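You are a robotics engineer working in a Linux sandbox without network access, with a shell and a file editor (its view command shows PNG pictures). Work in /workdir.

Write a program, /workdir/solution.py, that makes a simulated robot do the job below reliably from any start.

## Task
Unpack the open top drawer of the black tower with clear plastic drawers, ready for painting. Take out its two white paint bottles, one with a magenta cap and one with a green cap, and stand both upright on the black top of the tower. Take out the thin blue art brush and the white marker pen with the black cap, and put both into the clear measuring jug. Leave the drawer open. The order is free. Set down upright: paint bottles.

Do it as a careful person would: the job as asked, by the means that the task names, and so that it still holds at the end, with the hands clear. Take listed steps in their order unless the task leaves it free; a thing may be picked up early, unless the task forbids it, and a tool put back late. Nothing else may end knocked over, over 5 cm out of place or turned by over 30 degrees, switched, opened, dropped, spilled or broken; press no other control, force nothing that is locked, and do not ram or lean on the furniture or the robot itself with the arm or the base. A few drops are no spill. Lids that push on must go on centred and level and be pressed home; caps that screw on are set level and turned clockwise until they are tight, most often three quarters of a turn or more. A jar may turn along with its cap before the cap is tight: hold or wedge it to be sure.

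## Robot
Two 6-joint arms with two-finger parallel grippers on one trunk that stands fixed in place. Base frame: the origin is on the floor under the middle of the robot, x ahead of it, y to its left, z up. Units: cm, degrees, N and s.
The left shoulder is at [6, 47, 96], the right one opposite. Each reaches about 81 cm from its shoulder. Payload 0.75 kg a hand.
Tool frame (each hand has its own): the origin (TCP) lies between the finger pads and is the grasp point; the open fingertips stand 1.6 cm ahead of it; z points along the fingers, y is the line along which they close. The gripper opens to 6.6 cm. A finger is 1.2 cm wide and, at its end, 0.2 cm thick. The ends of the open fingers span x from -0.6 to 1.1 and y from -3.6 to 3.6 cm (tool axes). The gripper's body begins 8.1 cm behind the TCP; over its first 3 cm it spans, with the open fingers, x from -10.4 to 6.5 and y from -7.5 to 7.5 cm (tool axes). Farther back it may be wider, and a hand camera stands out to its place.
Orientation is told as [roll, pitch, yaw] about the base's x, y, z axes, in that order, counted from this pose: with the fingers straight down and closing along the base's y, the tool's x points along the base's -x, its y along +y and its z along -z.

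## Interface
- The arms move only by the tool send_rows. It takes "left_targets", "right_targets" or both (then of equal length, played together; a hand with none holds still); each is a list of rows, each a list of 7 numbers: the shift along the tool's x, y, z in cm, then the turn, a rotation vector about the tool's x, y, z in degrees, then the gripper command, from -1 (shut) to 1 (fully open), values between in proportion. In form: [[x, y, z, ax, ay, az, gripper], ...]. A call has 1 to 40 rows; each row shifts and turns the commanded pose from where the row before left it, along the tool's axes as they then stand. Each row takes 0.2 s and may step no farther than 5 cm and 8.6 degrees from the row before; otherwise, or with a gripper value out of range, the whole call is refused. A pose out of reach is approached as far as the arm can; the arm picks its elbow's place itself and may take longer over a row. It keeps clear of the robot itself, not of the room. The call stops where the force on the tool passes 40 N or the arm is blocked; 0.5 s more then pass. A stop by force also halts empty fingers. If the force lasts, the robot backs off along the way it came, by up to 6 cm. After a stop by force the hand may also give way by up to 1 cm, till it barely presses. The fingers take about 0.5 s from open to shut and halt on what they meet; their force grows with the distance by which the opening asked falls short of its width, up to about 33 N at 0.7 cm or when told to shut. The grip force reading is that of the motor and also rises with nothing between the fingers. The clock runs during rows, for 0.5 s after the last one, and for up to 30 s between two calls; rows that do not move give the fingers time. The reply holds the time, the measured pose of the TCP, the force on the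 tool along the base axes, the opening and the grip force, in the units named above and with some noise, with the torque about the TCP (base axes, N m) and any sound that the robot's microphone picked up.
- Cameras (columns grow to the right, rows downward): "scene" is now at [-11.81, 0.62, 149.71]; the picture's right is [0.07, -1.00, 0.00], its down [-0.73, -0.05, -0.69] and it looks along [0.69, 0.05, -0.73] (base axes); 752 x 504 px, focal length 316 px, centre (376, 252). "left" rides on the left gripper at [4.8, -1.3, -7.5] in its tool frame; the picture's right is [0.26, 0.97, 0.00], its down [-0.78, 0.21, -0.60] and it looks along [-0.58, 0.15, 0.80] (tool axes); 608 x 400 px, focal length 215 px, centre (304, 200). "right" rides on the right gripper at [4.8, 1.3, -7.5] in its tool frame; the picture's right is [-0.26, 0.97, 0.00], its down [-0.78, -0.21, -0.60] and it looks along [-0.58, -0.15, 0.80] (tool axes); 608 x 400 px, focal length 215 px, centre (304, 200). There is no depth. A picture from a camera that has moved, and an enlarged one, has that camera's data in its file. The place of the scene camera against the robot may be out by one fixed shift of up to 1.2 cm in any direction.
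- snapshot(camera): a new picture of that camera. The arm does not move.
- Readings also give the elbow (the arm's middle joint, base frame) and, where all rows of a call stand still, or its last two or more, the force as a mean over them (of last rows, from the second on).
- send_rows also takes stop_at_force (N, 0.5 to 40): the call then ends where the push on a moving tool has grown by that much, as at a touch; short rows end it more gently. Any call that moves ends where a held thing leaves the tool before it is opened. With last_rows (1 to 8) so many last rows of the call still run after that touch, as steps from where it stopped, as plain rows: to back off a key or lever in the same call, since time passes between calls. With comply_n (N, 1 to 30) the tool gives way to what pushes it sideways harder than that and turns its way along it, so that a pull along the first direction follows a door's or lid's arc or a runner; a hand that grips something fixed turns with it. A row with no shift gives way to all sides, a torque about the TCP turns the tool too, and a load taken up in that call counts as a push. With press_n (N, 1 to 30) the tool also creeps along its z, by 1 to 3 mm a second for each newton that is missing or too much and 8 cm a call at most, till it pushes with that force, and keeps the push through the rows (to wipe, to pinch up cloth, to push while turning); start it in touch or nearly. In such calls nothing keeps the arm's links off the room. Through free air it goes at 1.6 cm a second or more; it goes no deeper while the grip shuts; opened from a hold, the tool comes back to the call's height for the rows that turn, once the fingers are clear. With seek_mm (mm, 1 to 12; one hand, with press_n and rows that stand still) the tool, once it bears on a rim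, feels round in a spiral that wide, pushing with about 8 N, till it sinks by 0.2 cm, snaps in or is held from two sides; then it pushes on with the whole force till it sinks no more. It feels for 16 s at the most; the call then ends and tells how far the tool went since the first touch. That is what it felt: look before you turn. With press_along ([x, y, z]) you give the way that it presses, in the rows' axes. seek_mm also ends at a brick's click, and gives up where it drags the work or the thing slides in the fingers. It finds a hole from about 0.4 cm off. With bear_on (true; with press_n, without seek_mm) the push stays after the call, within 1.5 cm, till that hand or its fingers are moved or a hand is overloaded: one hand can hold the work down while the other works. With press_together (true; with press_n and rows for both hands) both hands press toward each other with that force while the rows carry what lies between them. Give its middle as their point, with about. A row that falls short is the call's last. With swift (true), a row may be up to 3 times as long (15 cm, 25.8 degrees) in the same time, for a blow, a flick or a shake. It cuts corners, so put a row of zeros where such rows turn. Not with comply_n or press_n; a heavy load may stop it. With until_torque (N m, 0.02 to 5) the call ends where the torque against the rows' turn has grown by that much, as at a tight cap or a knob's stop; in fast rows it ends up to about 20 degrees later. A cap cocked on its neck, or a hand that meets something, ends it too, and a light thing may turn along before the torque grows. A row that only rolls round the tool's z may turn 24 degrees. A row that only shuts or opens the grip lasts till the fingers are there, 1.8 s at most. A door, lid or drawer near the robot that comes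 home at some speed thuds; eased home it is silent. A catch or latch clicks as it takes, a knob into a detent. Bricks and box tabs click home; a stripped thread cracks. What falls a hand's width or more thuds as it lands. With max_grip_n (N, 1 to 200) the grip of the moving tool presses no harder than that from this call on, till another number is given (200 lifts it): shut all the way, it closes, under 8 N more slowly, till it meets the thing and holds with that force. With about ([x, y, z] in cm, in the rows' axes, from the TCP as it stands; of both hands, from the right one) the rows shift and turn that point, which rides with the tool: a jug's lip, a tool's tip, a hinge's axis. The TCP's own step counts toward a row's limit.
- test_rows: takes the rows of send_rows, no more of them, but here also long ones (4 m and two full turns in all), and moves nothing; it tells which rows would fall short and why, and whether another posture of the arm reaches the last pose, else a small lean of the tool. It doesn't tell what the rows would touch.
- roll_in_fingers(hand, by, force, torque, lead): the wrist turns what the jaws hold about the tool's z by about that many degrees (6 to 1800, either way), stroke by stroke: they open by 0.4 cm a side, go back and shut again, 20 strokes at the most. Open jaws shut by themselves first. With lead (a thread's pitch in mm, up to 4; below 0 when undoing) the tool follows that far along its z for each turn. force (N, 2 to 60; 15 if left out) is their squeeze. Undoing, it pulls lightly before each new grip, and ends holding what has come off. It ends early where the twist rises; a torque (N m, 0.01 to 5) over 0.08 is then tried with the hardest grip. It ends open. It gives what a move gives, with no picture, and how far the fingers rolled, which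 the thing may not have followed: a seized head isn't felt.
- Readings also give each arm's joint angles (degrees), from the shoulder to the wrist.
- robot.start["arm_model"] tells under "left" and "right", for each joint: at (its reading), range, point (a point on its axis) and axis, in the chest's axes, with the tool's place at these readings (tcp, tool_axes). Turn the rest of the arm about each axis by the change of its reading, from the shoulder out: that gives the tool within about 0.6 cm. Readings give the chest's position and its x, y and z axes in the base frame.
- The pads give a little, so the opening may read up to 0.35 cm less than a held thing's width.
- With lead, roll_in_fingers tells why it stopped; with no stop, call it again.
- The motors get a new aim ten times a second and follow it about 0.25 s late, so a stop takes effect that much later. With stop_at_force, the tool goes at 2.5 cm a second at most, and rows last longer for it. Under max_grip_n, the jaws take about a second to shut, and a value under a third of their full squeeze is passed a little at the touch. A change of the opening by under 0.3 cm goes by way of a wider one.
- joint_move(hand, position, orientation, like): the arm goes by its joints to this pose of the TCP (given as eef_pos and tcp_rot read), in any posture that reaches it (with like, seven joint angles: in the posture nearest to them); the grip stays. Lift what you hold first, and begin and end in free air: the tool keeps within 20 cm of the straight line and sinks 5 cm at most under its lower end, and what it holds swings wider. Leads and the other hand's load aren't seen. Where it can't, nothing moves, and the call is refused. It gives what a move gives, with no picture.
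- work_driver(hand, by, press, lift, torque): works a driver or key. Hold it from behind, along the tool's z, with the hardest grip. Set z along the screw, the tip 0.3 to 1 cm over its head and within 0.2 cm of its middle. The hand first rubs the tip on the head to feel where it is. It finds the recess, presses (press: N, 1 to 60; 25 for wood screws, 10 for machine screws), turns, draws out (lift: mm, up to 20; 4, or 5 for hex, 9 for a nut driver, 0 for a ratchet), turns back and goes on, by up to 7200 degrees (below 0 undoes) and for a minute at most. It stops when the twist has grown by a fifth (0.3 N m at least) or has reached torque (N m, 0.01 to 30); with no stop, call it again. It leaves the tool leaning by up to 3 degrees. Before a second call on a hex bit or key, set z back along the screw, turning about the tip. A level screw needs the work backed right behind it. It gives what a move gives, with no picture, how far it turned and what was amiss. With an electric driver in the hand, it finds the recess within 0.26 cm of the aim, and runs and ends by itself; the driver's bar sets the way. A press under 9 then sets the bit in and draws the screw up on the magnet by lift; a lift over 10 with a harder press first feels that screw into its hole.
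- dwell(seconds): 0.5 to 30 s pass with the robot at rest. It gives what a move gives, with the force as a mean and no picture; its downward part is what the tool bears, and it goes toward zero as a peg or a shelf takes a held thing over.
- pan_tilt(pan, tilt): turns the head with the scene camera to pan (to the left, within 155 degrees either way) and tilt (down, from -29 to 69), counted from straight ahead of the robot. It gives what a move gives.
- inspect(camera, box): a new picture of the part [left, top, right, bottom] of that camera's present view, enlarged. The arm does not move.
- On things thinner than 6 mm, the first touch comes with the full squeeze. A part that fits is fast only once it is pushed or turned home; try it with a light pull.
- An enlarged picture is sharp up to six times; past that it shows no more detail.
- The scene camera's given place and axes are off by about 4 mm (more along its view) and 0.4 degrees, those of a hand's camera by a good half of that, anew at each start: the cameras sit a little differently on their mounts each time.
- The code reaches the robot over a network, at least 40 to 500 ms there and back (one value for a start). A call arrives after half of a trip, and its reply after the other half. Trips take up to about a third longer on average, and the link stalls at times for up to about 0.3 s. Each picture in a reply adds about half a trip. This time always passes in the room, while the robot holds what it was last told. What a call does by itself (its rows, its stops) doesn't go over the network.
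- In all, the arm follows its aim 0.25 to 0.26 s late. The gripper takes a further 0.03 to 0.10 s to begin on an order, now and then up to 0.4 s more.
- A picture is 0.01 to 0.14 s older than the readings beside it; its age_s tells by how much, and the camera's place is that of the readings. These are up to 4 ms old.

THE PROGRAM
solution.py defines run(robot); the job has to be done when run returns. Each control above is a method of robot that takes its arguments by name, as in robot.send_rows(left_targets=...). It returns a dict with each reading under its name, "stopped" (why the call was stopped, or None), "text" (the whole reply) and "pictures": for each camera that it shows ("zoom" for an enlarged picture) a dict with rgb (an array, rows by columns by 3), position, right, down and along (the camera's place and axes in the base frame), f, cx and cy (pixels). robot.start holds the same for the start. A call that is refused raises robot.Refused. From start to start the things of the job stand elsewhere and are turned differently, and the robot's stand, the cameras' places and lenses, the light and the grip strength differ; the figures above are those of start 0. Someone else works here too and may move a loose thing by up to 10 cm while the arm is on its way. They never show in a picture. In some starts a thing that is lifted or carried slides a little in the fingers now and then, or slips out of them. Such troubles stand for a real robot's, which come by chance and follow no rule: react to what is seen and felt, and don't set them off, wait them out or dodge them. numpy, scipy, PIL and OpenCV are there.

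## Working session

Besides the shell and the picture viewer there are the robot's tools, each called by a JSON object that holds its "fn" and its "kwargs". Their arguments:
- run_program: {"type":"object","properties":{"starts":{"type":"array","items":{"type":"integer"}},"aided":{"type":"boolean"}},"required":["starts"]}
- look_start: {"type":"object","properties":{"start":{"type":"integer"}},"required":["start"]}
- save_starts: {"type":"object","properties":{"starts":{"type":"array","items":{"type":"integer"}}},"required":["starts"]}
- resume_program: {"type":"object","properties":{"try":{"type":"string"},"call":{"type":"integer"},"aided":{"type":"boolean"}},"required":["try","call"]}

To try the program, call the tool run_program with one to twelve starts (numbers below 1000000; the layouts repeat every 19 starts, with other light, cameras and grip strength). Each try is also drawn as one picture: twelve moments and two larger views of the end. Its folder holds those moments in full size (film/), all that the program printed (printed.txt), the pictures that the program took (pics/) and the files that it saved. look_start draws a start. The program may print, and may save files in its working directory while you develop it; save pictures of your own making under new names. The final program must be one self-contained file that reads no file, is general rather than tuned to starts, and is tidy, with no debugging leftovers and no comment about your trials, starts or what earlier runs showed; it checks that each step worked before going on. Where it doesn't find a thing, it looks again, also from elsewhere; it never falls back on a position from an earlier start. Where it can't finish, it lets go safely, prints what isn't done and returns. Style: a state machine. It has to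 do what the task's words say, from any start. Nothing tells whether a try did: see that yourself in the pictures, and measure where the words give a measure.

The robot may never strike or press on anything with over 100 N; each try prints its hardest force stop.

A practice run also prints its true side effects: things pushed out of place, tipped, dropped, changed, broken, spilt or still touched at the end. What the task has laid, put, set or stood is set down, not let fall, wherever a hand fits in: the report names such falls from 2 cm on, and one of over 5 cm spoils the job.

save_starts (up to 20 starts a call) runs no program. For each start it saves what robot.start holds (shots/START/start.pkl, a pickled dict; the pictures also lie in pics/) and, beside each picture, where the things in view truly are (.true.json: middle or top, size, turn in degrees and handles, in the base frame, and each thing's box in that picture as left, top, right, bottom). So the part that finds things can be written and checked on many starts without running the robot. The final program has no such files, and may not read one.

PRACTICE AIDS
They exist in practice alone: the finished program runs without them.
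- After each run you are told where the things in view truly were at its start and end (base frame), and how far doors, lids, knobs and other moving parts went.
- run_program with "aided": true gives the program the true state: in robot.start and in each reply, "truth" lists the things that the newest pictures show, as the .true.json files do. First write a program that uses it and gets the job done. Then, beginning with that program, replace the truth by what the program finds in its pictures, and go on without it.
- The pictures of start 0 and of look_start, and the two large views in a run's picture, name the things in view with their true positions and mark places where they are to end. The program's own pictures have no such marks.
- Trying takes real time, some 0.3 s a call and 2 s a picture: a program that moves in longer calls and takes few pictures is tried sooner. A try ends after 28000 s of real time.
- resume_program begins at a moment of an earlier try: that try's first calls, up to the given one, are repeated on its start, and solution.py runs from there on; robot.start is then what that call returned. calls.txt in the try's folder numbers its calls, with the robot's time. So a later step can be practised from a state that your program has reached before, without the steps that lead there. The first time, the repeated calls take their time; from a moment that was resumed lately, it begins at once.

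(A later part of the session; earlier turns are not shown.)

```bash
cd /workdir; wc -l src/*; cat src/d_find.py
```

```text
  243 src/a_base.py
  419 src/b_plan.py
  240 src/c_view.py
  274 src/d_find.py
   80 src/e_hand.py
  402 src/f_job.py
 1658 total
# ---------------------------------------------------------------- the things in the pictures

def light(c):
    return c.mean(-1)


def magenta(c):
    return np.maximum(np.minimum(c[..., 0] - c[..., 1], 1.5 * (c[..., 2] - c[..., 1])), 0)


def green(c):
    return np.maximum(c[..., 1] - c[..., 0] - 1.5 * np.maximum(c[..., 2] - c[..., 1], 0) - 0.1, 0)


def blue(c):
    return c[..., 2] - 0.6 * c[..., 0] - 0.4 * c[..., 1]


def grey(c):
    return 1 - ramp(np.abs(c[..., 0] - c[..., 2]) + np.abs(c[..., 0] - c[..., 1]) - 0.25, 0.3)


# How well the colours (log RGB) just inside and just outside an outline fit a part of a thing.
def differs(inside, outside):
    return ramp(norm(inside - outside) - 0.03, 0.3)


def is_lighter(inside, outside):
    step = light(inside) - light(outside)
    return np.maximum(ramp(step, 0.3), 0.6 * ramp(-step, 0.15)) * grey(inside)


def is_white(inside, outside):
    return differs(inside, outside) * grey(inside) * (1 - ramp(light(outside) - light(inside) - 0.2, 0.4))


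def is_black(inside, outside):
    return ramp(light(outside) - light(inside) - 0.03, 0.45) * grey(inside)


def blueness(inside, outside):
    """A thin thing takes on some of the colour of a warm background."""
    return blue(inside) - 0.5 * np.minimum(blue(outside), 0)


def is_blue(inside, outside):
    step = 0.7 * (light(outside) - light(inside)) + blue(inside) - blue(outside)
    return ramp(step, 0.5) * ramp(blueness(inside, outside) - 0.07, 0.13)


def is_not_blue(inside, outside):
    return differs(inside, outside) * (1 - ramp(blueness(inside, outside) - 0.16, 0.2))


def lenient(look):
    return lambda inside, outside: 0.2 + 0.8 * look(inside, outside)


def veiled(look):
    return lambda inside, outside: look(inside + 0.8 * (inside - outside), outside)


def is_tinted(tint):
    return lambda inside, outside: ramp(tint(inside) - tint(outside), 0.6) ** 0.7


# Pairs of points (inside, outside), each as (along the axis, sideways, over the end's edge).
# They come two by two, on the left and on the right of the thing.
def sides(places, radii, step):
    return [[(s, k * max(r - step, 0), 0), (s, k * (r + step), 0)]
            for s, r in np.broadcast(places, radii) for k in (-1, 1)]


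def end(s, way, radius, step, angles=(0,)):
    return [[(s + k * way * step, *polar(way * (radius + k * step), 90 + side * a)[:2]) for k in (-1, 1)]
            for a in angles for side in (-1, 1)]


def lengthwise(*places):
    return [[(inside, 0, 0), (outside, 0, 0)] for inside, outside in places]


def bottle_outline(tint):
    return ((is_tinted(tint), 0.55, sides((13.7, 14.3, 14.9), 1.55, 0.3) + end(15.2, 1, 1.5, 0.25, (15, 50))),
            (lenient(is_white), 0.25, sides((6, 7.4, 8.8, 10.2), 2.6, 0.3)),
            (lenient(differs), 0.2, sides((1, 2.6, 4.2), 2.6, 0.3) + end(0.1, -1, 2.5, 0.3, (15, 45))))


def vessel_outline(foot, rim, height):
    places = np.linspace(1, height - 1.5, 9)
    return ((is_lighter, 0.5, sides(places, np.interp(places, (0, height), (foot, rim)), 0.24)),
            (is_lighter, 0.4, end(0, -1, foot, 0.2, range(7, 76, 13))),
            (differs, 0.1, end(height, 1, rim, 0.2, range(7, 76, 13))))


BRUSH_PLACES = np.arange(1, 16, 1.45)
OUTLINES = {
    MAGENTA: bottle_outline(magenta),
    GREEN: bottle_outline(green),
    MARKER: ((is_black, 0.5, sides((9.7, 10.6, 11.5, 12.3), 1.0, 0.33) + end(12.9, 1, 0.9, 0.3)),
             (is_white, 0.35, sides((0.6, 1.8, 3, 6.9, 8), 0.9, 0.28) + end(0, -1, 0.85, 0.3)),
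             (is_black, 0.15, lengthwise((9.8, 8), (11.8, 2.6), (11, 1), (10.4, 7.2)))),
    BRUSH: ((is_blue, 0.7, sides(BRUSH_PLACES, np.interp(BRUSH_PLACES, (0, 11), (0.17, 0.42)), 0.3)
             + lengthwise((15.6, 17.2), (0.8, -0.8))),
            (is_not_blue, 0.3, sides((17.2, 18.4, 19.9, 20.9), 0.3, 0.3))),
}
JUG_OUTLINE, CUP_OUTLINE = vessel_outline(JUG_FOOT, JUG_RIM, JUG_HEIGHT), vessel_outline(CUP_FOOT, CUP_RIM, CUP_HEIGHT)
HANDLE_OUTLINE = ((is_lighter, 1.0, sides(np.arange(3.6, 12.5, 0.8), 0.8, 0.28)),)


def likeness(outline, view, foot, axis, hidden=0.2):
    """From 0 to 1, how well the view shows a thing with this outline at each of these places."""
    pairs = np.concatenate([part[2] for part in outline])
    ray = unit(foot + pairs[:, 0, 0].mean() * axis - view.eye)
    side = unit(np.cross(axis, ray))
    over = np.cross(side, axis) * -np.sign((ray * axis).sum(-1, keepdims=True))
    axes = np.stack(np.broadcast_arrays(axis, side, over), 1).astype(np.float32)
    closer = 1 - np.clip(7 * norm(foot + pairs[:, 0, 0].mean() * axis - view.eye).mean() / view.f, 0.4, 1)
    pairs = pairs + closer * (pairs.mean(1, keepdims=True) - pairs) * [0, 1, 1]
    points = foot[:, None].astype(np.float32) + pairs.reshape(-1, 3).astype(np.float32) @ axes
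    pixels = view.project(points)
    colours = view.sample(view.log, pixels).reshape(len(foot), -1, 2, 3)
    seen = view.sample(view.open, pixels).reshape(len(foot), -1, 2).all(-1) & (colours[..., 0] > 2.48).all(-1)
    if pairs[..., 1].max() < 1.5:       # a thin thing shows nothing end on
        seen &= np.abs(unit(points[:, ::2] - view.eye.astype(np.float32)) @ axes[:, 0, :, None])[..., 0] < 0.92
    score, first = 1.0, 0
    for look, weight, part in outline:
        some, first = slice(first, first + len(part)), first + len(part)
        fit = np.where(seen[:, some], look(colours[:, some, 0], colours[:, some, 1]), hidden)
        both = np.minimum(fit[:, ::2], fit[:, 1::2])
        score = score * (0.7 * both.mean(1) + 0.3 * fit.mean(1) + 0.01) ** weight
    return score


def search(outline, views, place_of, seeds, steps, penalty=lambda p: 0, hidden=0.2, either=0.6):
    """The best (score, foot, axis) near the seeds, which place_of turns into feet and axes.

    hidden is the score of what is not in view; either, how far one view alone is enough.
    """
    def score_of(p):
        scores = np.array([likeness(outline, view, *place_of(p), hidden) for view in views])
        return either * scores.max(0) + (1 - either) * scores.mean(0) - penalty(p)

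    if not len(seeds):
        return 0.0, None, None
    points, scores = seeds, np.concatenate([score_of(p) for p in np.array_split(seeds, len(seeds) // 4000 + 1)])
    for k in range(7):
        best = np.argsort(-scores)[:max(40 >> k, 5)]
        trials = points[RNG.choice(best, 400)] + RNG.normal(size=(400, len(steps))) * steps * 0.72 ** k
        points, scores = np.vstack([points[best], trials]), np.r_[scores[best], score_of(trials)]
    near = (scores >= scores.max() - 0.015) & (np.abs(points - points[scores.argmax()]) < 3 * steps).all(1)
    foot, axis = place_of(points[near].mean(0)[None])
    return scores.max(), foot[0], np.broadcast_to(axis, (1, 3))[0]


def search_near(outline, views, place_of, steps):
    """The parameters are mostly within a few steps of zero, but any one of them may be far off."""
    def penalty(p):
        return 0.035 * np.log1p((p / steps) ** 2 / 12).sum(1)

    count = 3000
    seeds = 2.5 * RNG.normal(size=(2 * count, len(steps))) * RNG.uniform(0, 1, (2 * count, 1))
    far_off = np.eye(len(steps))[RNG.integers(len(steps), size=count)] * RNG.uniform(-16, 16, (count, 1))
    seeds[::2] = 0.3 * seeds[::2] + far_off
    return search(outline, views, place_of, seeds * steps, steps, penalty, hidden=0.45, either=0)


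def find_upright(outline, views, ground, outside):
    """outside tells how far a place lies beyond where the thing can stand."""
    grid = vec(*np.mgrid[-20:50:0.4, -20:20:0.4]).reshape(-1, 2)
    return search(outline, views, lambda p: (vec(*p.T, ground), UP), grid[outside(grid) < 0], np.array([0.3, 0.3]),
                  lambda p: ramp(outside(p), 2))


def find_lying(kind, views, ground, outside):
    """Seeds are laid along each straight edge in the pictures."""
    height, seeds = ground + kind.rest, [np.zeros((0, 3))]
    for view in views:
        rays = view.rays(view.segments()) @ view.pose[:3, :3].T
        rays = rays[((height - view.eye[2]) * rays[..., 2] > 0).all(1)]
        ends = view.eye[:2] + rays[..., :2] * (height - view.eye[2]) / rays[..., 2:]
        for a, b in ends[outside(ends.mean(1)) < 0]:
            yaw, side, s = (x.ravel() for x in np.meshgrid(
                np.degrees(np.arctan2(*(b - a)[::-1])) + [0, 180], [-1, 0, 1], np.arange(-0.4, 0.41, 0.08)))
            middle = np.r_[(a + b) / 2, 0] + polar(s * kind.length, yaw) + polar(side * kind.rest, yaw + 90)
            seeds.append(vec(middle[:, 0], middle[:, 1], yaw))
    seeds = np.concatenate(seeds)

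    def place_of(p):
        return vec(p[:, 0], p[:, 1], height) - polar(kind.length / 2, p[:, 2]), polar(1, p[:, 2])

    def penalty(p):
        half = polar(kind.length / 2 if ground == FLOOR_Z else 1, p[:, 2])[:, :2]
        return ramp(np.maximum(outside(p[:, :2] + half), outside(p[:, :2] - half)) - 0.5, 2)

    return search(OUTLINES[kind], views, place_of, seeds[penalty(seeds) < 0.5], np.array([0.35, 0.35, 2.5]), penalty)


def find_near(thing, view):
    """The thing, shifted and turned a little; the view tells little about a shift along its ray."""
    axes = frame(np.zeros(3), unit(thing.middle() - view.eye), thing.axis)

    def place_of(p):
        axis = turn(Z, p[:, 3])[:, :3, :3] @ thing.axis
        return thing.middle() + apply(axes, p[:, :3]) - thing.kind.length / 2 * axis, axis

    return search_near(OUTLINES[thing.kind], [view], place_of, np.array([0.4, 0.25, 0.1, 2.0]))


def find_held(held, tool, views):
    """The held thing, slid and swung between the pads."""
    pinch = held.at(-held.foot @ held.axis)

    def place_of(p):
        pose = tool @ shift(pinch) @ twist(p) @ shift(-pinch)
        return apply(pose, held.foot), pose[:, :3, :3] @ held.axis

    return search_near(OUTLINES[held.kind], views, place_of, np.array([0.3, 0.1, 0.3, 0.8, 3.5, 0.8]))


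def find_in_jug(kind, views, jug):
    """A stick that stands or leans in the jug, either end down."""
    def within(p, radius):
        return p * np.minimum(radius / np.maximum(norm(p), 0.1), 1)[:, None]

    def place_of(p):
        low, high = within(p[:, :2], JUG_FOOT - 0.6), within(p[:, 2:4], JUG_RIM - 0.7)
        rise = np.minimum(np.sqrt(kind.length ** 2 - norm(high - low) ** 2), JUG_HEIGHT - JUG_FLOOR)
        low, axis, other_end = vec(*low.T, JUG_FLOOR + 0.3), unit(vec(*(high - low).T, rise)), p[:, 4:] > 0
        return jug + np.where(other_end, low + kind.length * axis, low), np.where(other_end, -axis, axis)

    outline = [(veiled(look), weight, pairs) for look, weight, pairs in OUTLINES[kind]]
    seeds = RNG.uniform(-5, 5, (20000, 5))
    return search(outline, views, place_of, seeds, np.array([0.6, 0.6, 0.6, 0.6, 0.01]), either=0.2)


def find_jug(views):
    """Score, foot, and the ways in which the handle may point."""
    score, foot, _ = find_upright(JUG_OUTLINE, views, TOP_Z, lambda p: np.abs(p).max(-1) - TOP_HALF + 3)
    ways = np.arange(0, 360, 2)
    fit = np.mean([likeness(HANDLE_OUTLINE, view, foot + polar(JUG_HANDLE, ways), UP) for view in views], 0)
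    fit, least, handles = fit.copy(), fit.max() - 0.08, []
    while fit.max() > least and len(handles) < 3:
        handles.append(ways[fit.argmax()])
        fit[np.abs((ways - handles[-1] + 180) % 360 - 180) < 20] = -1
    return score, foot, handles


def find_cups(views, jug):
    cups = []
    while len(cups) < 4:
        def outside(p):
            return np.max([np.abs(p).max(-1) - TOP_HALF + 1] + [7.5 - norm(p - foot[:2]) for foot in cups + [jug]], 0)

        score, foot, _ = find_upright(CUP_OUTLINE, views, TOP_Z, outside)
        if score < 0.5:
            break
        cups.append(foot)
    return cups


def bare_top(views):
    """On a grid of 0.5 cm, the distance from whatever is not seen to be the bare black top."""
    grid = vec(*np.mgrid[-19:19.1:0.5, -19:19.1:0.5], TOP_Z)
    bare = np.zeros(grid.shape[:2], bool)
    for view in views:
        pixels = view.project(grid)
        shade, seen = light(view.sample(view.log, pixels)), view.sample(view.open, pixels) > 0
        if seen.mean() > 0.2:
            bare |= seen & (shade < np.percentile(shade[seen], 25) + 0.35)
    bare = cv2.morphologyEx(bare.astype(np.uint8), cv2.MORPH_CLOSE, np.ones((5, 5), np.uint8))
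    return 0.5 * cv2.distanceTransform(bare, cv2.DIST_L2, 5)
```

```bash
cd /workdir; cat src/f_job.py
```

```text
# ---------------------------------------------------------------- the job

JUG_SEEN, HELD_SEEN, SEEN, SURE = 0.42, 0.44, 0.48, 0.62
TRIES, DRAWER_PLAY = 9, 0.55


class Job:
    """The state machine: each state is a method that returns the next one."""

    def __init__(self, robot):
        self.robot, self.world = robot, None
        self.lifted, self.put_away, self.done, self.tries = set(), set(), set(), dict.fromkeys(KINDS, 0)
        self.misses, self.pulls, self.outlooks = 0, 0, []
        self.kind = self.held = self.first_view = None

    def run(self):
        state = self.locate
        for _ in range(400):
            try:
                state = state()
            except (Setback, ValueError, self.robot.Refused) as trouble:
                print(f"{state.__name__}: {trouble}")
                state = self.recover if self.world else None
            if state is None:
                break
        left = [kind.name for kind in KINDS if kind not in self.done]
        if self.world and abs(self.world.front - self.first_front) > DRAWER_PLAY:
            left.append("drawer back as it was")
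        print("Not done: " + ", ".join(left) if left else "All four things are in their places.")

    # ---- looking

    def zoom(self, camera, whole, points):
        """A picture of the part of the camera's view that holds these points."""
        size, pixels = np.array(whole.rgb.shape[1::-1]), whole.project(points)
        low, high = np.clip(pixels.min(0) - 8, 0, size), np.clip(pixels.max(0) + 8, 0, size)
        part = size * np.clip(((high - low) / size).max(), 0.2, 1)
        low = np.clip((low + high - part) / 2, 0, size - part)
        return self.robot.inspect(camera=camera, box=[int(x) for x in (*low, *(low + part))])["pictures"]["zoom"]

    def scene_view(self, low=FLOOR_Z):
        front = self.world.front if low < TOP_Z else 30
        outline = (-20, TOP_Z), (0, 112), (22, 112), (front, RIM_Z), (front, low)
        picture = self.zoom("scene", self.scene, np.array([(x, y, z) for x, z in outline for y in (-20, 20)], float))
        view = View(picture, self.scene.pose, self.scene.gains)
        view.hide_arm(*self.arm.links(self.hand.q), self.hand.gap)
        return view

    def hand_view(self, points=None):
        """A picture of the hand camera, enlarged round these points; it also corrects the arm's errors."""
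        arm, q = self.arm, self.hand.q
        if points is None:
            picture = self.robot.snapshot(camera=arm.hand)["pictures"][arm.hand]
        else:
            picture = self.zoom(arm.hand, self.lens, apply(inv(self.hand.tool), points))
        return self.calibrated(picture, q)

    def calibrated(self, picture, q):
        arm = self.arm
        mount = inv(arm.chain(q)[1]) @ camera_pose(picture)
        view = View(picture, arm.tool(q) @ mount, self.lens.gains)
        view.hide_fingers(arm.tool(q), self.hand.gap)
        arm.doubt = arm.doubt + np.diag(np.repeat([0, 0, 0.1, 0.3, 0.05, 0.3], 3) ** 2)
        calibrate(arm, view, q, mount, self.world.front)
        return view

    def see_drawer(self, view):
        self.first_view = self.first_view or view
        travel = drawer_travel(self.first_view, view, self.first_front)
        if travel is not None:
            self.world.front = self.first_front + travel
        return travel is not None

    def see_jug(self, views):
        score, foot, handles = find_jug([view.without(self.world.hulls(None, False)) for view in views])
        if score > JUG_SEEN:
            moved = self.world.jug is None or norm(foot - self.world.jug) > 1.5
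            self.world.jug = foot
            if moved or self.held is None:
                self.world.handles = handles
        return score > JUG_SEEN

    def see(self, kind, views):
        """Where the thing is, or None, and whether that is where it belongs."""
        world, outline = self.world, OUTLINES[kind]
        on_top = [view.without(world.hulls(kind, True)) for view in views]
        views = [view.without(world.hulls(kind, False)) for view in views]
        doubt = SURE - SEEN if kind in self.put_away else 0
        places = [(-doubt, False, find_lying(kind, views, FLOOR_Z, world.in_drawer))]
        if kind.bottle:
            places.append((0.15 - doubt, False, find_upright(outline, views, FLOOR_Z, world.in_drawer)))
        if kind in self.lifted:
            places.append((SEEN - SURE, False, find_lying(kind, on_top, TOP_Z, world.on_top)))
            if kind.bottle:
                places.append((0.15, True, find_upright(outline, views, TOP_Z, world.on_top)))
            elif world.jug is not None:
                places.append((doubt, True, find_in_jug(kind, views, world.jug)))
        bonus, home, (score, foot, axis) = max(places, key=lambda place: place[0] + place[2][0])
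        enough = SEEN - 0.02 * (len(self.outlooks) - 1)
        return (Thing(kind, foot, axis), home) if score + min(bonus, 0) > enough else (None, False)

    def spots(self, places):
        """The cost of standing a bottle there: near the edge, near other things, or in the way to the jug."""
        places, way_in = places[..., :2], (self.world.jug[:2], self.arm.origin()[:2])
        cells = np.round((places + 19) * 2).astype(int)
        cost = 2 * np.exp((np.abs(places).max(-1) - 15) / 1.2) + risk(self.bare[cells[..., 0], cells[..., 1]] - 2.6)
        return cost + 3 * np.exp(-(line_distance(places, *way_in) / 7) ** 2)

    # ---- moving

    def way_to(self, goal):
        if np.isfinite(goal).all():
            for size in (900, 2500):
                path = plan_path(self.world, self.hand.q, goal, self.hand.gap, self.held, size)
                if path is not None:
                    return even(path, 200)
        raise Setback("no clear way")

    def travel(self, path):
        """Follow the path, the slower the nearer it comes to anything."""
        held = self.held
        room = self.world.clearance(path, self.hand.gap, held and held.balls(), held and held.kind)
        pace = np.clip(0.55 * room[1:], 0.8, 2.2 if held else 3)
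        rows = np.r_[0, np.cumsum(norm(np.diff(path, axis=0) * JOINT_LEVER) / pace)]
        picks = np.searchsorted(rows, np.linspace(0, rows[-1], int(rows[-1]) + 2))
        self.hand.follow(path[picks.clip(max=len(path) - 1)])
        self.feel_load()

    def go_to_outlook(self):
        outlook = best_outlook(self.world, self.lens, self.scene, self.hand.q, self.outlooks)
        self.travel(self.way_to(outlook))
        self.outlooks.append(outlook)

    def feel_load(self):
        if self.held and not self.holds():
            raise Setback(f"the {self.kind.name} has left the fingers")

    def holds(self):
        width = self.kind.width(self.grasp[1])
        return 0.6 * width - 0.3 < self.hand.gap < width + 0.7

    def loosen(self):
        """Open the fingers a little if anything is between them."""
        if self.hand.gap > 0.2:
            self.hand.open(self.hand.gap + (2.6 if self.kind.bottle else 1.5))
            self.hand.send(np.zeros((2, 6)))

    def back_off(self):
        self.loosen()
        self.hand.slide(backed(self.hand.tool, Choice.BACK[-1]), 1.0)

    def let_go(self):
        self.world.things[self.kind], self.held = self.held.moved(self.hand.tool), None
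        self.back_off()

    # ---- states

    def locate(self):
        """Find the tower, and take the arm that is nearer to its drawer."""
        picture, pans = self.robot.start["pictures"]["scene"], [0, -40, 40, -20, 20]
        score, base = find_tower(picture)
        while score < 15:
            if not pans:
                raise Setback("the tower is not in sight")
            self.robot.pan_tilt(pan=pans.pop(0), tilt=48)
            picture = self.robot.snapshot(camera="scene")["pictures"]["scene"]
            score, base = find_tower(picture)
        self.scene = View(picture, base @ camera_pose(picture))
        corners = tower_edges(self.scene.eye, OPEN_FRONT)[:12].reshape(-1, 3)
        close = View(self.zoom("scene", self.scene, corners), self.scene.pose)
        front = find_front(close, OPEN_FRONT)
        x = fit_edges(close, close.segments(), front, view_doubt(close, [0.8, 0.8, 0.6, 0.4, 0.4, 0.4]))[1]
        self.scene.pose = self.scene.pose @ twist(x)
        base = self.scene.pose @ inv(camera_pose(picture))
        self.arm = min((Arm(side, base) for side in ("left", "right")),
                       key=lambda arm: norm(arm.origin() - [20, 0, TOP_Z]))
        self.hand, self.world = Hand(self.robot, self.arm), World(self.arm, front)
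        self.first_front = self.wanted_front = front
        close.pose, self.scene.gains = self.scene.pose, white_balance(self.scene)
        if self.see_jug([close]):
            self.world.cups = find_cups([close], self.world.jug)
        picture = self.robot.start["pictures"][self.arm.hand]
        self.lens = View(picture, inv(self.arm.chain(self.hand.q)[1]) @ camera_pose(picture))
        self.lens.hide_fingers(np.eye(4), OPENING)
        return self.learn_arm

    def learn_arm(self):
        """Look at the tower from unlike postures, which shows the errors of the arm's readings."""
        for _ in range(3):
            self.go_to_outlook()
            self.lens.gains = white_balance(self.hand_view())
        self.outlooks = []
        return self.survey

    def survey(self):
        """Look at everything from above the drawer, and choose what comes next."""
        world = self.world
        self.go_to_outlook()
        if self.hand.gap < OPENING - 0.3:
            self.hand.open(OPENING)
        views = [self.hand_view(np.vstack([SIGHTS, SIGHTS[SIGHTS[:, 2] == TOP_Z] + 20 * UP])), self.scene_view()]
        seen = {"drawer": self.see_drawer(views[1]), "jug": self.see_jug(views)}
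        missing = {name for name in seen if not seen[name]}
        if not self.lifted and "jug" not in missing:
            world.cups = find_cups(views, world.jug)
        self.bare = bare_top(views)
        for kind in KINDS:
            thing, home = self.see(kind, views)
            if thing is None:
                missing.add(kind)
            else:
                world.things[kind] = thing
                (self.done.add if home else self.done.discard)(kind)
        waiting = [kind for kind in KINDS if kind not in self.done and self.tries[kind] < TRIES]
        ready = [kind for kind in waiting if kind not in missing and world.jug is not None]
        if missing & ({waiting[0], "jug"} if waiting else {"drawer"}) and len(self.outlooks) < 5:
            return self.survey
        self.outlooks = []
        if not ready:
            self.wanted_front = self.first_front
        if abs(world.front - self.wanted_front) > DRAWER_PLAY + 0.4 * bool(ready) and self.pulls < 8 - 3 * bool(ready):
            return self.slide_drawer
        if not ready:
            return None
        self.kind = ready[0]
        return self.approach

    def slide_drawer(self):
        """Ease the drawer out to reach something at its back, or back to where it stood."""
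        hand, pull = self.hand, self.wanted_front - self.world.front
        self.pulls += 1
        tool, cost = best_rim_grasp(self.world, hand.q, pull)
        if cost > 20:
            raise Setback("no room to take hold of the drawer")
        hand.open(RIM_GAP)
        self.travel(self.way_to(self.arm.solve(backed(tool, Choice.BACK[-1]))))
        self.hand_view()
        hand.slide(tool, 0.3)
        try:
            hand.open(0)
            hand.slide(shift([pull, 0, 0]) @ hand.tool, 0.25, 0.3)
            self.world.front += pull
        finally:
            hand.open(RIM_GAP)
        hand.slide(backed(hand.tool, Choice.BACK[-1]), 1.0)
        return self.survey

    def approach(self):
        """Choose a grasp and go to just before it."""
        self.choice, thing = Choice(self.world, self.kind, self.spots), self.world.things[self.kind]
        self.grasp, cost = self.choice.best_grasp(thing)
        far_back = thing.ground() < RIM_Z and self.world.on_top(thing.middle()) < 3
        if cost > 12 and far_back and self.wanted_front < FARTHEST_FRONT - 1:
            self.wanted_front = FARTHEST_FRONT
            return self.slide_drawer
        self.tries[self.kind] += 1
        self.detour = None
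        if cost > 10 and not thing.upright():
            first, motion, whole = self.choice.best_detour(thing)
            if whole + 3.5 < cost:
                self.grasp, self.detour, cost = first, motion, whole
        if cost > 60:
            raise Setback("no grasp with room for the hand")
        tool, gap, _ = (x[0] for x in self.choice.grasps(thing, self.grasp[None]))
        self.hand.open(gap)
        self.travel(self.way_to(self.arm.solve(backed(tool, Choice.BACK[-1]))))
        return self.take_aim

    def take_aim(self):
        """Make sure that the thing is still there, and find it exactly."""
        thing, view = self.world.things[self.kind], self.hand_view()
        score, foot, axis = find_near(thing, view)
        found = Thing(self.kind, foot, axis)
        if self.kind is BRUSH and thing.ground() < RIM_Z:
            other, foot, axis = find_lying(BRUSH, [view], FLOOR_Z, self.world.in_drawer)
            score = 0 if other > score + 0.1 and Thing(BRUSH, foot, axis).away_from(found) > 2.5 else score
        if score < SEEN - 0.05 or found.away_from(thing) > 2.5:
            raise Setback(f"the {self.kind.name} is not where it was")
        self.world.things[self.kind] = found
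        before, now = (self.choice.grasp_cost(t, self.grasp[None])[0] for t in (thing, found))
        return self.take if now < 1.5 * before + 3 or self.tries[self.kind] > 3 else self.approach

    def take(self):
        hand, thing = self.hand, self.world.things[self.kind]
        tool, gap, _ = (x[0] for x in self.choice.grasps(thing, self.grasp[None]))
        hand.slide(backed(tool, 3.0), 0.4)
        if self.kind.bottle:
            hand.slide(tool, 0.25)
        else:
            hand.slide(shift((1.0 + gap / 2 * abs(tool[2, 1])) * UP) @ tool, 0.3)
            hand.touch_down(3.0)
            for play in (0.8, 0.15):        # where one finger is lower, it leaves the ground as they close
                if (hand.gap - 2 * self.kind.rest - play) * abs(tool[2, 1]) > 0.4 * self.kind.rest:
                    hand.open(2 * self.kind.rest + play)
                    hand.touch_down(1.0)
        hand.open(0)
        if not self.holds():
            self.back_off()
            raise Setback(f"the fingers have missed the {self.kind.name}")
        foot, axis = (x[0] for x in self.choice.held(thing, self.grasp[None]))
        foot = foot - ((hand.tool - tool)[:3, 3] * [1, 1, self.kind.bottle]) @ tool[:3, :3]
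        self.held = Thing(self.kind, foot * [1, 0, 1], unit(axis * [1, 0, 1]))
        self.taken_from = hand.tool @ frame(self.held.foot, self.held.axis, (0, 1, 0))
        self.lifted.add(self.kind)
        self.put_away.discard(self.kind)
        del self.world.things[self.kind]
        self.looks = 0
        hand.slide(shift(3 * UP) @ hand.tool, 0.8)
        self.feel_load()
        return self.carry if self.detour is None else self.lay_down

    def put_pose(self):
        return self.choice.puts(self.held.foot, self.held.axis, self.put[None])[0][0]

    def carry(self):
        """Bring the thing over its place, with halts for a look before the top and before the jug's mouth."""
        self.put, cost = self.choice.best_put(self.held, self.hand.q)
        if cost > 45 or self.looks > 8:
            return self.lay_down
        path = self.way_to(self.arm.solve(shift(3.5 * UP) @ self.put_pose()))
        ends = apply(self.arm.tool(path), self.held.at(np.array([0, self.kind.length])))
        halts = [((ends[..., 2].min(1) > TOP_Z) & (self.world.on_top(ends).min(1) < 4)).argmax()]
        if not self.kind.bottle:
            halts.append((norm((ends - self.world.jug - JUG_HEIGHT * UP) * [1, 1, 2]).min(1) < 8).argmax())
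        halts = [i for i in halts if norm(ends[i] - ends[0]).max() > 6]
        self.arrived, self.way_in = not halts, path[:min(halts, default=len(path)) + 1]
        self.travel(self.way_in)
        return self.check_load

    def check_load(self):
        """See how the thing sits in the fingers, and where the jug and the other bottle are now."""
        world, planned, before = self.world, self.put_pose(), self.held
        views = [self.hand_view(), self.scene_view(TOP_Z)]
        score, foot, axis = find_held(self.held, self.hand.tool, views)
        if score > HELD_SEEN:
            self.held = Thing(self.kind, foot, axis).moved(inv(self.hand.tool))
        self.looks += 1
        upset = score <= HELD_SEEN or self.held.away_from(before) > 3
        if upset and self.arrived and not self.kind.bottle and self.looks < 6:
            return self.withdraw
        views = [view.without([self.held.moved(self.hand.tool).balls()]) for view in views]
        self.see_jug(views)
        for kind in self.done & {MAGENTA, GREEN}:
            score, foot, axis = find_upright(OUTLINES[kind], views, TOP_Z, world.on_top)
            if score > SURE:
                world.things[kind] = Thing(kind, foot, axis)
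        change = untwist(inv(planned) @ self.put_pose())
        cost = self.choice.put_cost(self.held.foot, self.held.axis, self.put[None])[0]
        steady = norm(change[:3]) < 2.5 and norm(change[3:]) < 12 and cost < 15 + 4 * self.looks
        return self.set_down if self.arrived and steady else self.carry

    def withdraw(self):
        """The stick may have met something in the jug: take it out again by the way it went in."""
        self.arrived = False
        self.travel(self.way_in[::-1])
        return self.check_load

    def set_down(self):
        hand, tool = self.hand, self.put_pose()
        hand.slide(shift(2.5 * UP) @ tool, 0.8)
        self.feel_load()
        if not self.kind.bottle:
            hand.slide(tool, 0.5, 0.5)
        elif not hand.touch_down(5.0):
            raise Setback("the bottle has not met the top")
        self.feel_load()
        self.put_away.add(self.kind)
        self.let_go()
        return self.survey

    def lay_down(self):
        """Set the thing down where it came from, or else where it can be taken with a better grasp."""
        place = self.taken_from if self.detour is None else self.detour @ self.taken_from
        tool = place @ inv(frame(self.held.foot, self.held.axis, (0, 1, 0)))
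        self.travel(self.way_to(self.arm.solve(shift(3 * UP) @ tool)))
        self.hand.slide(shift(1.2 * UP) @ tool, 0.4)
        return self.release

    def release(self):
        """Lower the thing until something bears it, and let go."""
        hand = self.hand
        if not hand.touch_down(25.0):
            raise Setback(f"nothing bears the {self.kind.name} yet")
        if not self.kind.bottle:        # room for the lower finger as it opens
            hand.slide(shift((0.2 + 0.8 * abs(hand.tool[2, 1])) * UP) @ hand.tool, np.inf)
        self.let_go()
        return self.survey

    def recover(self):
        """After a setback: go on with what is still held, or else look again."""
        self.misses += 1
        if self.held is not None and self.holds():
            self.looks, self.detour = self.looks + 1, None
            return self.carry if self.looks < 14 else self.release if self.looks < 17 else None
        self.held = None
        if self.hand.grip == -1:
            self.loosen()
        return self.survey if self.misses < 30 else None


def run(robot):
    Job(robot).run()
```

```bash
cd /workdir; cat src/a_base.py src/e_hand.py
```

```text
"""Unpack the open top drawer of the tower: bottles onto its top, marker and brush into the jug.

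Lengths are in cm and angles in degrees. Places are given in the tower's frame: its origin is on
the floor under the middle of the top, x points the way the drawer opens, and z points up.
"""
from copy import copy
from dataclasses import dataclass, replace

import cv2
import numpy as np
from scipy.sparse import csr_matrix
from scipy.sparse.csgraph import dijkstra
from scipy.spatial import cKDTree
from scipy.spatial.transform import Rotation

X, Y, Z = 0, 1, 2
UP = np.array([0.0, 0.0, 1.0])
RNG = np.random.default_rng(0)

# ---------------------------------------------------------------- shapes of the things

TOP_Z, TOP_UNDER, TOP_HALF = 88.0, 86.9, 19.5
TOP_TINT = np.array([1.045, 0.98, 0.97])
FLOOR_Z, RIM_Z, DRAWER_HALF, DRAWER_LENGTH = 66.5, 86.6, 18.0, 37.4
OPEN_FRONT, FARTHEST_FRONT = 47.2, 49.3
JUG_FOOT, JUG_RIM, JUG_HEIGHT, JUG_FLOOR, JUG_HANDLE = 5.0, 5.95, 14.5, 0.6, 9.5
CUP_FOOT, CUP_RIM, CUP_HEIGHT = 3.0, 4.05, 7.2


@dataclass(frozen=True)
class Kind:
    """A round thing; s runs along its axis from the foot, or from the plain end."""
    name: str
    bottle: bool
    length: float
    rest: float         # height of the axis when it lies
    hull: tuple         # capsules (s0, s1, radius) that enclose it
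    grip: tuple         # places to hold it, counted from the end that goes down
    angles: range       # between its axis and the fingers
    swing: float        # how far the closing fingers may turn it where it lies

    def width(self, s):
        return np.where(self.bottle & (s > 12.5), 3.1, 2 * self.rest)


BOTTLE_HULL = ((1.6, 9.9, 2.75), (12.5, 14.1, 1.85))
MAGENTA = Kind("magenta paint bottle", True, 15.2, 2.6, BOTTLE_HULL, (14.3,), range(15, 96, 8), 0)
GREEN = replace(MAGENTA, name="green paint bottle")
MARKER = Kind("marker pen", False, 12.9, 0.95, ((0.6, 12.3, 1.0),), (11.4,), range(37, 80, 6), 0)
BRUSH = Kind("art brush", False, 22.5, 0.45, ((0.3, 22.2, 0.45),), (13.0, 15.5), range(46, 95, 8), 18)
KINDS = (MAGENTA, GREEN, MARKER, BRUSH)


@dataclass
class Thing:
    kind: Kind
    foot: np.ndarray
    axis: np.ndarray

    def at(self, s):
        return self.foot + np.multiply.outer(s, self.axis)

    def middle(self):
        return self.at(self.kind.length / 2)

    def moved(self, pose):
        return Thing(self.kind, apply(pose, self.foot), pose[:3, :3] @ self.axis)

    def balls(self):
        return thing_balls(self.kind, self.foot, self.axis)

    def upright(self):
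        return self.axis[2] > 0.7

    def ground(self):
        return self.foot[2] - (0 if self.upright() else self.kind.rest)

    def away_from(self, other):
        ends = [0, self.kind.length]
        return norm(self.at(ends) - other.at(ends)).max()


# ---------------------------------------------------------------- poses (4 x 4, singly or stacked)

def norm(v):
    return np.linalg.norm(v, axis=-1)


def unit(v):
    return v / np.maximum(norm(v), 1e-9)[..., None]


def ramp(x, full):
    return np.clip(x / full, 0, 1)


def vec(*parts):
    return np.stack(np.broadcast_arrays(*parts), -1).astype(float)


def polar(length, degrees, z=0.0):
    return vec(length * np.cos(np.radians(degrees)), length * np.sin(np.radians(degrees)), z)


def shift(v):
    v = np.asarray(v, float)
    pose = np.tile(np.eye(4), v.shape[:-1] + (1, 1))
    pose[..., :3, 3] = v
    return pose


def turn(axis, degrees):
    a = np.radians(degrees)
    pose = np.tile(np.eye(4), np.shape(a) + (1, 1))
    i, j = (axis + 1) % 3, (axis + 2) % 3
    pose[..., i, i] = pose[..., j, j] = np.cos(a)
    pose[..., j, i], pose[..., i, j] = np.sin(a), -np.sin(a)
    return pose


def twist(x):
    """The pose of a shift x[:3] and a rotation vector x[3:]."""
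    x = np.array(x, float)
    pose = shift(x[..., :3])
    pose[..., :3, :3] = Rotation.from_rotvec(x[..., 3:], degrees=True).as_matrix()
    return pose


def untwist(pose):
    return np.concatenate([pose[..., :3, 3], Rotation.from_matrix(pose[..., :3, :3]).as_rotvec(degrees=True)], -1)


def frame(origin, z, y):
    """The pose at origin with this z axis, and its y axis as near to y as can be."""
    x = unit(np.cross(y, z))
    pose = shift(origin + 0 * x)
    pose[..., :3, 0], pose[..., :3, 1], pose[..., :3, 2] = x, np.cross(z, x), z
    return pose


def apply(pose, points):
    if np.ndim(points) == 1:
        return pose[..., :3, :3] @ points + pose[..., :3, 3]
    return points @ np.swapaxes(pose[..., :3, :3], -1, -2) + pose[..., None, :3, 3]


def inv(pose):
    back = pose.copy()
    back[..., :3, :3] = np.swapaxes(pose[..., :3, :3], -1, -2)
    back[..., :3, 3] = -(back[..., :3, :3] @ pose[..., :3, 3:])[..., 0]
    return back


# ---------------------------------------------------------------- the arm

JOINT_LOW = np.array([-170, -100, 28, -168, 12, -168])
JOINT_HIGH = np.array([170, 68.8, 172, 168, 120, 168])
UPPER_ARM, FOREARM, HAND_LENGTH, OPENING = np.array([5.955, 0, 30]), 30.0, 20.0, 6.6


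class Arm:
    """Kinematics of one arm, in the tower's frame, with the errors that the hand camera has shown.

    errors: shift and turn of the tower, offsets of the joints, shift and turn of the tool.
    """
    SPREAD = np.repeat([0.8, 0.4, 0.5, 1.5, 0.3, 2.0], 3)

    def __init__(self, hand, base):
        self.hand, self.base = hand, base
        self.shoulder = shift([6, 47 if hand == "left" else -47, 96])
        self.signs = np.array([-1, 1, 1, -1, 1, -1]) if hand == "left" else np.ones(6)
        self.errors, self.doubt = np.zeros(18), np.diag(self.SPREAD ** 2)

    def joints(self, reading):
        return np.array(reading[self.hand + "_joint angles"])[[0, 1, 3, 4, 5, 6]] * self.signs

    def chain(self, q):
        """Elbow and tool in the robot's base frame, as the motors would read them."""
        q = np.moveaxis(q, -1, 0)
        elbow = self.shoulder @ turn(Z, q[0]) @ turn(Y, q[1]) @ shift(UPPER_ARM) @ turn(Y, q[2] - 90)
        wrist = elbow @ shift([FOREARM, 0, 0]) @ turn(X, q[3]) @ turn(Y, q[4]) @ turn(X, q[5])
        return elbow, wrist @ (turn(Y, 90) @ shift([0, 0, HAND_LENGTH]))

    def origin(self):
        return apply(self.base, self.shoulder[:3, 3])

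    def placed(self, errors):
        return shift(TOP_Z * UP) @ twist(errors[:6]) @ shift(-TOP_Z * UP) @ self.base

    def links(self, q, errors=None):
        """Elbow and tool where they truly are."""
        errors = self.errors if errors is None else errors
        elbow, tool = self.chain(q + errors[6:12])
        base = self.placed(errors)
        return base @ elbow, base @ tool @ twist(errors[12:])

    def tool(self, q):
        return self.links(q)[1]

    def solve(self, tool):
        """Joint readings that bring the tool there, elbow up; NaN where there are none."""
        end = inv(self.placed(self.errors) @ self.shoulder) @ tool @ inv(twist(self.errors[12:]))
        wrist = end[..., :3, 3] - HAND_LENGTH * end[..., :3, 2]
        far, upper = np.clip(norm(wrist), 1, 60.5), norm(UPPER_ARM)
        waist = np.degrees(np.arctan2(wrist[..., 1], wrist[..., 0]))
        rise = np.arctan2(wrist[..., 2], norm(wrist[..., :2]))
        lift = np.degrees(rise + np.arccos((upper ** 2 + far ** 2 - FOREARM ** 2) / (2 * upper * far)))
        dip = np.degrees(np.arccos((FOREARM ** 2 + far ** 2 - upper ** 2) / (2 * FOREARM * far)) - rise)
        shoulder = np.degrees(np.arctan2(UPPER_ARM[2], UPPER_ARM[0])) - lift
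        m = turn(Y, -dip) @ turn(Z, -waist) @ end @ turn(Y, -90)
        q = vec(waist, shoulder, dip - shoulder + 90, np.degrees(np.arctan2(m[..., 1, 0], -m[..., 2, 0])),
                np.degrees(np.arccos(np.clip(m[..., 0, 0], -1, 1))),
                np.degrees(np.arctan2(m[..., 0, 1], m[..., 0, 2]))) - self.errors[6:12]
        ok = (q > JOINT_LOW).all(-1) & (q < JOINT_HIGH).all(-1)
        return np.where(ok[..., None], q, np.nan)


# Balls (x, y, z, radius) that fill the hand, in the tool's frame; a finger's y counts from its pad.
FINGER = np.array([[0.2, 0.15, 1.3, 0.35]] + [[0.15 + side * x, r, z, r] for side in (-1, 1) for x, z, r in
                  ((0.5, 0, 0.5), (0.8, -1.7, 0.85), (1.1, -3.5, 1.2), (1.4, -5.3, 1.3))])
PALM = np.array([[x, y, -8.5, 1.6] for x in (-0.5, 0.9) for y in (-6.2, -3.3, 0, 3.3, 6.2)]
                + [[4.9, 0, -8.6, 2.3]] + [[x, 0, -11.6, 2.8] for x in (-4, -6.8, -9.2)]
                + [[0, 0, z, 3.5] for z in (-11.5, -14.5, -17.5, -20)])
FOREARM_BALLS = np.array([[x, 0, 0, r] for x, r in ((27, 3.8), (24, 3.8), (21, 3.8), (17, 3), (13, 3), (8, 3.5))])


def moved_balls(pose, balls):
    centres = apply(pose, balls[..., :3])
    return np.concatenate([centres, np.broadcast_to(balls[..., 3:], centres.shape[:-1] + (1,))], -1)


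def finger_balls(gap):
    balls = np.tile(FINGER, np.shape(gap) + (2, 1))
    balls[..., 1] = (balls[..., 1] + np.asarray(gap)[..., None] / 2) * np.repeat([-1, 1], len(FINGER))
    return balls


def thing_balls(kind, foot, axis):
    s, r = np.array([(s, r) for a, b, r in kind.hull for s in np.linspace(a, b, int((b - a) / 1.6) + 2)]).T
    centres = foot[..., None, :] + s[:, None] * axis[..., None, :]
    return np.concatenate([centres, np.broadcast_to(r[:, None], centres.shape[:-1] + (1,))], -1)


# ---------------------------------------------------------------- moving the hand

STIFFNESS = 17.0        # of the arm, in N for a cm up or down


class Setback(Exception):
    """A step did not work; the job looks again and goes on from there."""


class Hand:
    """Drives one arm. Friction makes a joint trail its command, so the command leads by as much."""
    LEAD_UP, LEAD_DOWN = np.array([0.1, 0.4, 0.4, 0.1, 0.05, 0]), np.array([-0.1, -1.6, -0.2, -0.1, -0.3, 0])

    def __init__(self, robot, arm):
        self.robot, self.arm, self.reading = robot, arm, robot.start
        self.lead, self.grip = np.zeros(6), 1.0

    @property
    def q(self):
        return self.arm.joints(self.reading)

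    @property
    def tool(self):
        return self.arm.tool(self.q)

    @property
    def gap(self):
        return self.reading[self.arm.hand + "_grip_width"]

    def send(self, steps, **options):
        rows = [[*map(float, step), self.grip] for step in steps]
        for first in range(0, len(rows), 40):
            self.reading = self.robot.send_rows(**{self.arm.hand + "_targets": rows[first:first + 40]}, **options)
            if self.reading["stopped"] or "out of reach" in self.reading["text"]:
                self.lead = np.zeros(6)
                raise Setback(self.reading["stopped"] or "out of reach")

    def open(self, gap):
        self.grip = float(np.clip(2 * gap / OPENING - 1, -1, 1))
        self.send(np.zeros((2, 6)))

    def follow(self, path):
        """One row for each set of joint readings after the first, or more where a step is too long."""
        aims = [self.q + self.lead]
        for before, q in zip(path, path[1:]):
            lead = np.where(q > before + 0.06, self.LEAD_UP, np.where(q < before - 0.06, self.LEAD_DOWN, self.lead))
            jump = untwist(inv(self.arm.chain(aims[-1])[1]) @ self.arm.chain(q + lead)[1])
            aims += list(np.linspace(aims[-1], q + lead, int(max(norm(jump[:3]) / 4, norm(jump[3:]) / 7)) + 2)[1:])
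            self.lead = lead
        poses = self.arm.chain(np.array(aims))[1]
        self.send(np.vstack([untwist(inv(poses[:-1]) @ poses[1:]), np.zeros((1, 6))]))

    def slide(self, tool, close=0.2, step=0.8):
        """Go there by a short straight way, and again until the readings agree."""
        goal = self.arm.solve(tool)
        if not np.isfinite(goal).all():
            raise Setback("out of reach")
        for _ in range(3):
            self.follow(between(self.q, goal, step))
            if norm(self.tool[:3, 3] - tool[:3, 3]) < close:
                break

    def touch_down(self, most):
        """Creep straight down till the hand touches, then ease off. True if it touches within that distance.

        A finger that still bore on the drawer's floor would drag the drawer along as it moves.
        """
        start = self.tool[2, 3]
        self.slide(shift(-0.3 * UP) @ self.tool, np.inf)
        for _ in range(12):
            height = self.tool[2, 3]
            self.send(np.zeros((6, 6)), press_n=2.5, press_along=[float(x) for x in -self.tool[2, :3]])
            touches = height - self.tool[2, 3] < 0.1
            if touches or start - self.tool[2, 3] > most:
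                break
        ease = np.clip(self.reading[self.arm.hand + "_force"][2] / STIFFNESS, 0.4, 0.85)
        self.send([[*(ease * self.tool[2, :3]), 0, 0, 0], np.zeros(6)])
        self.lead = np.zeros(6)
        return touches
```

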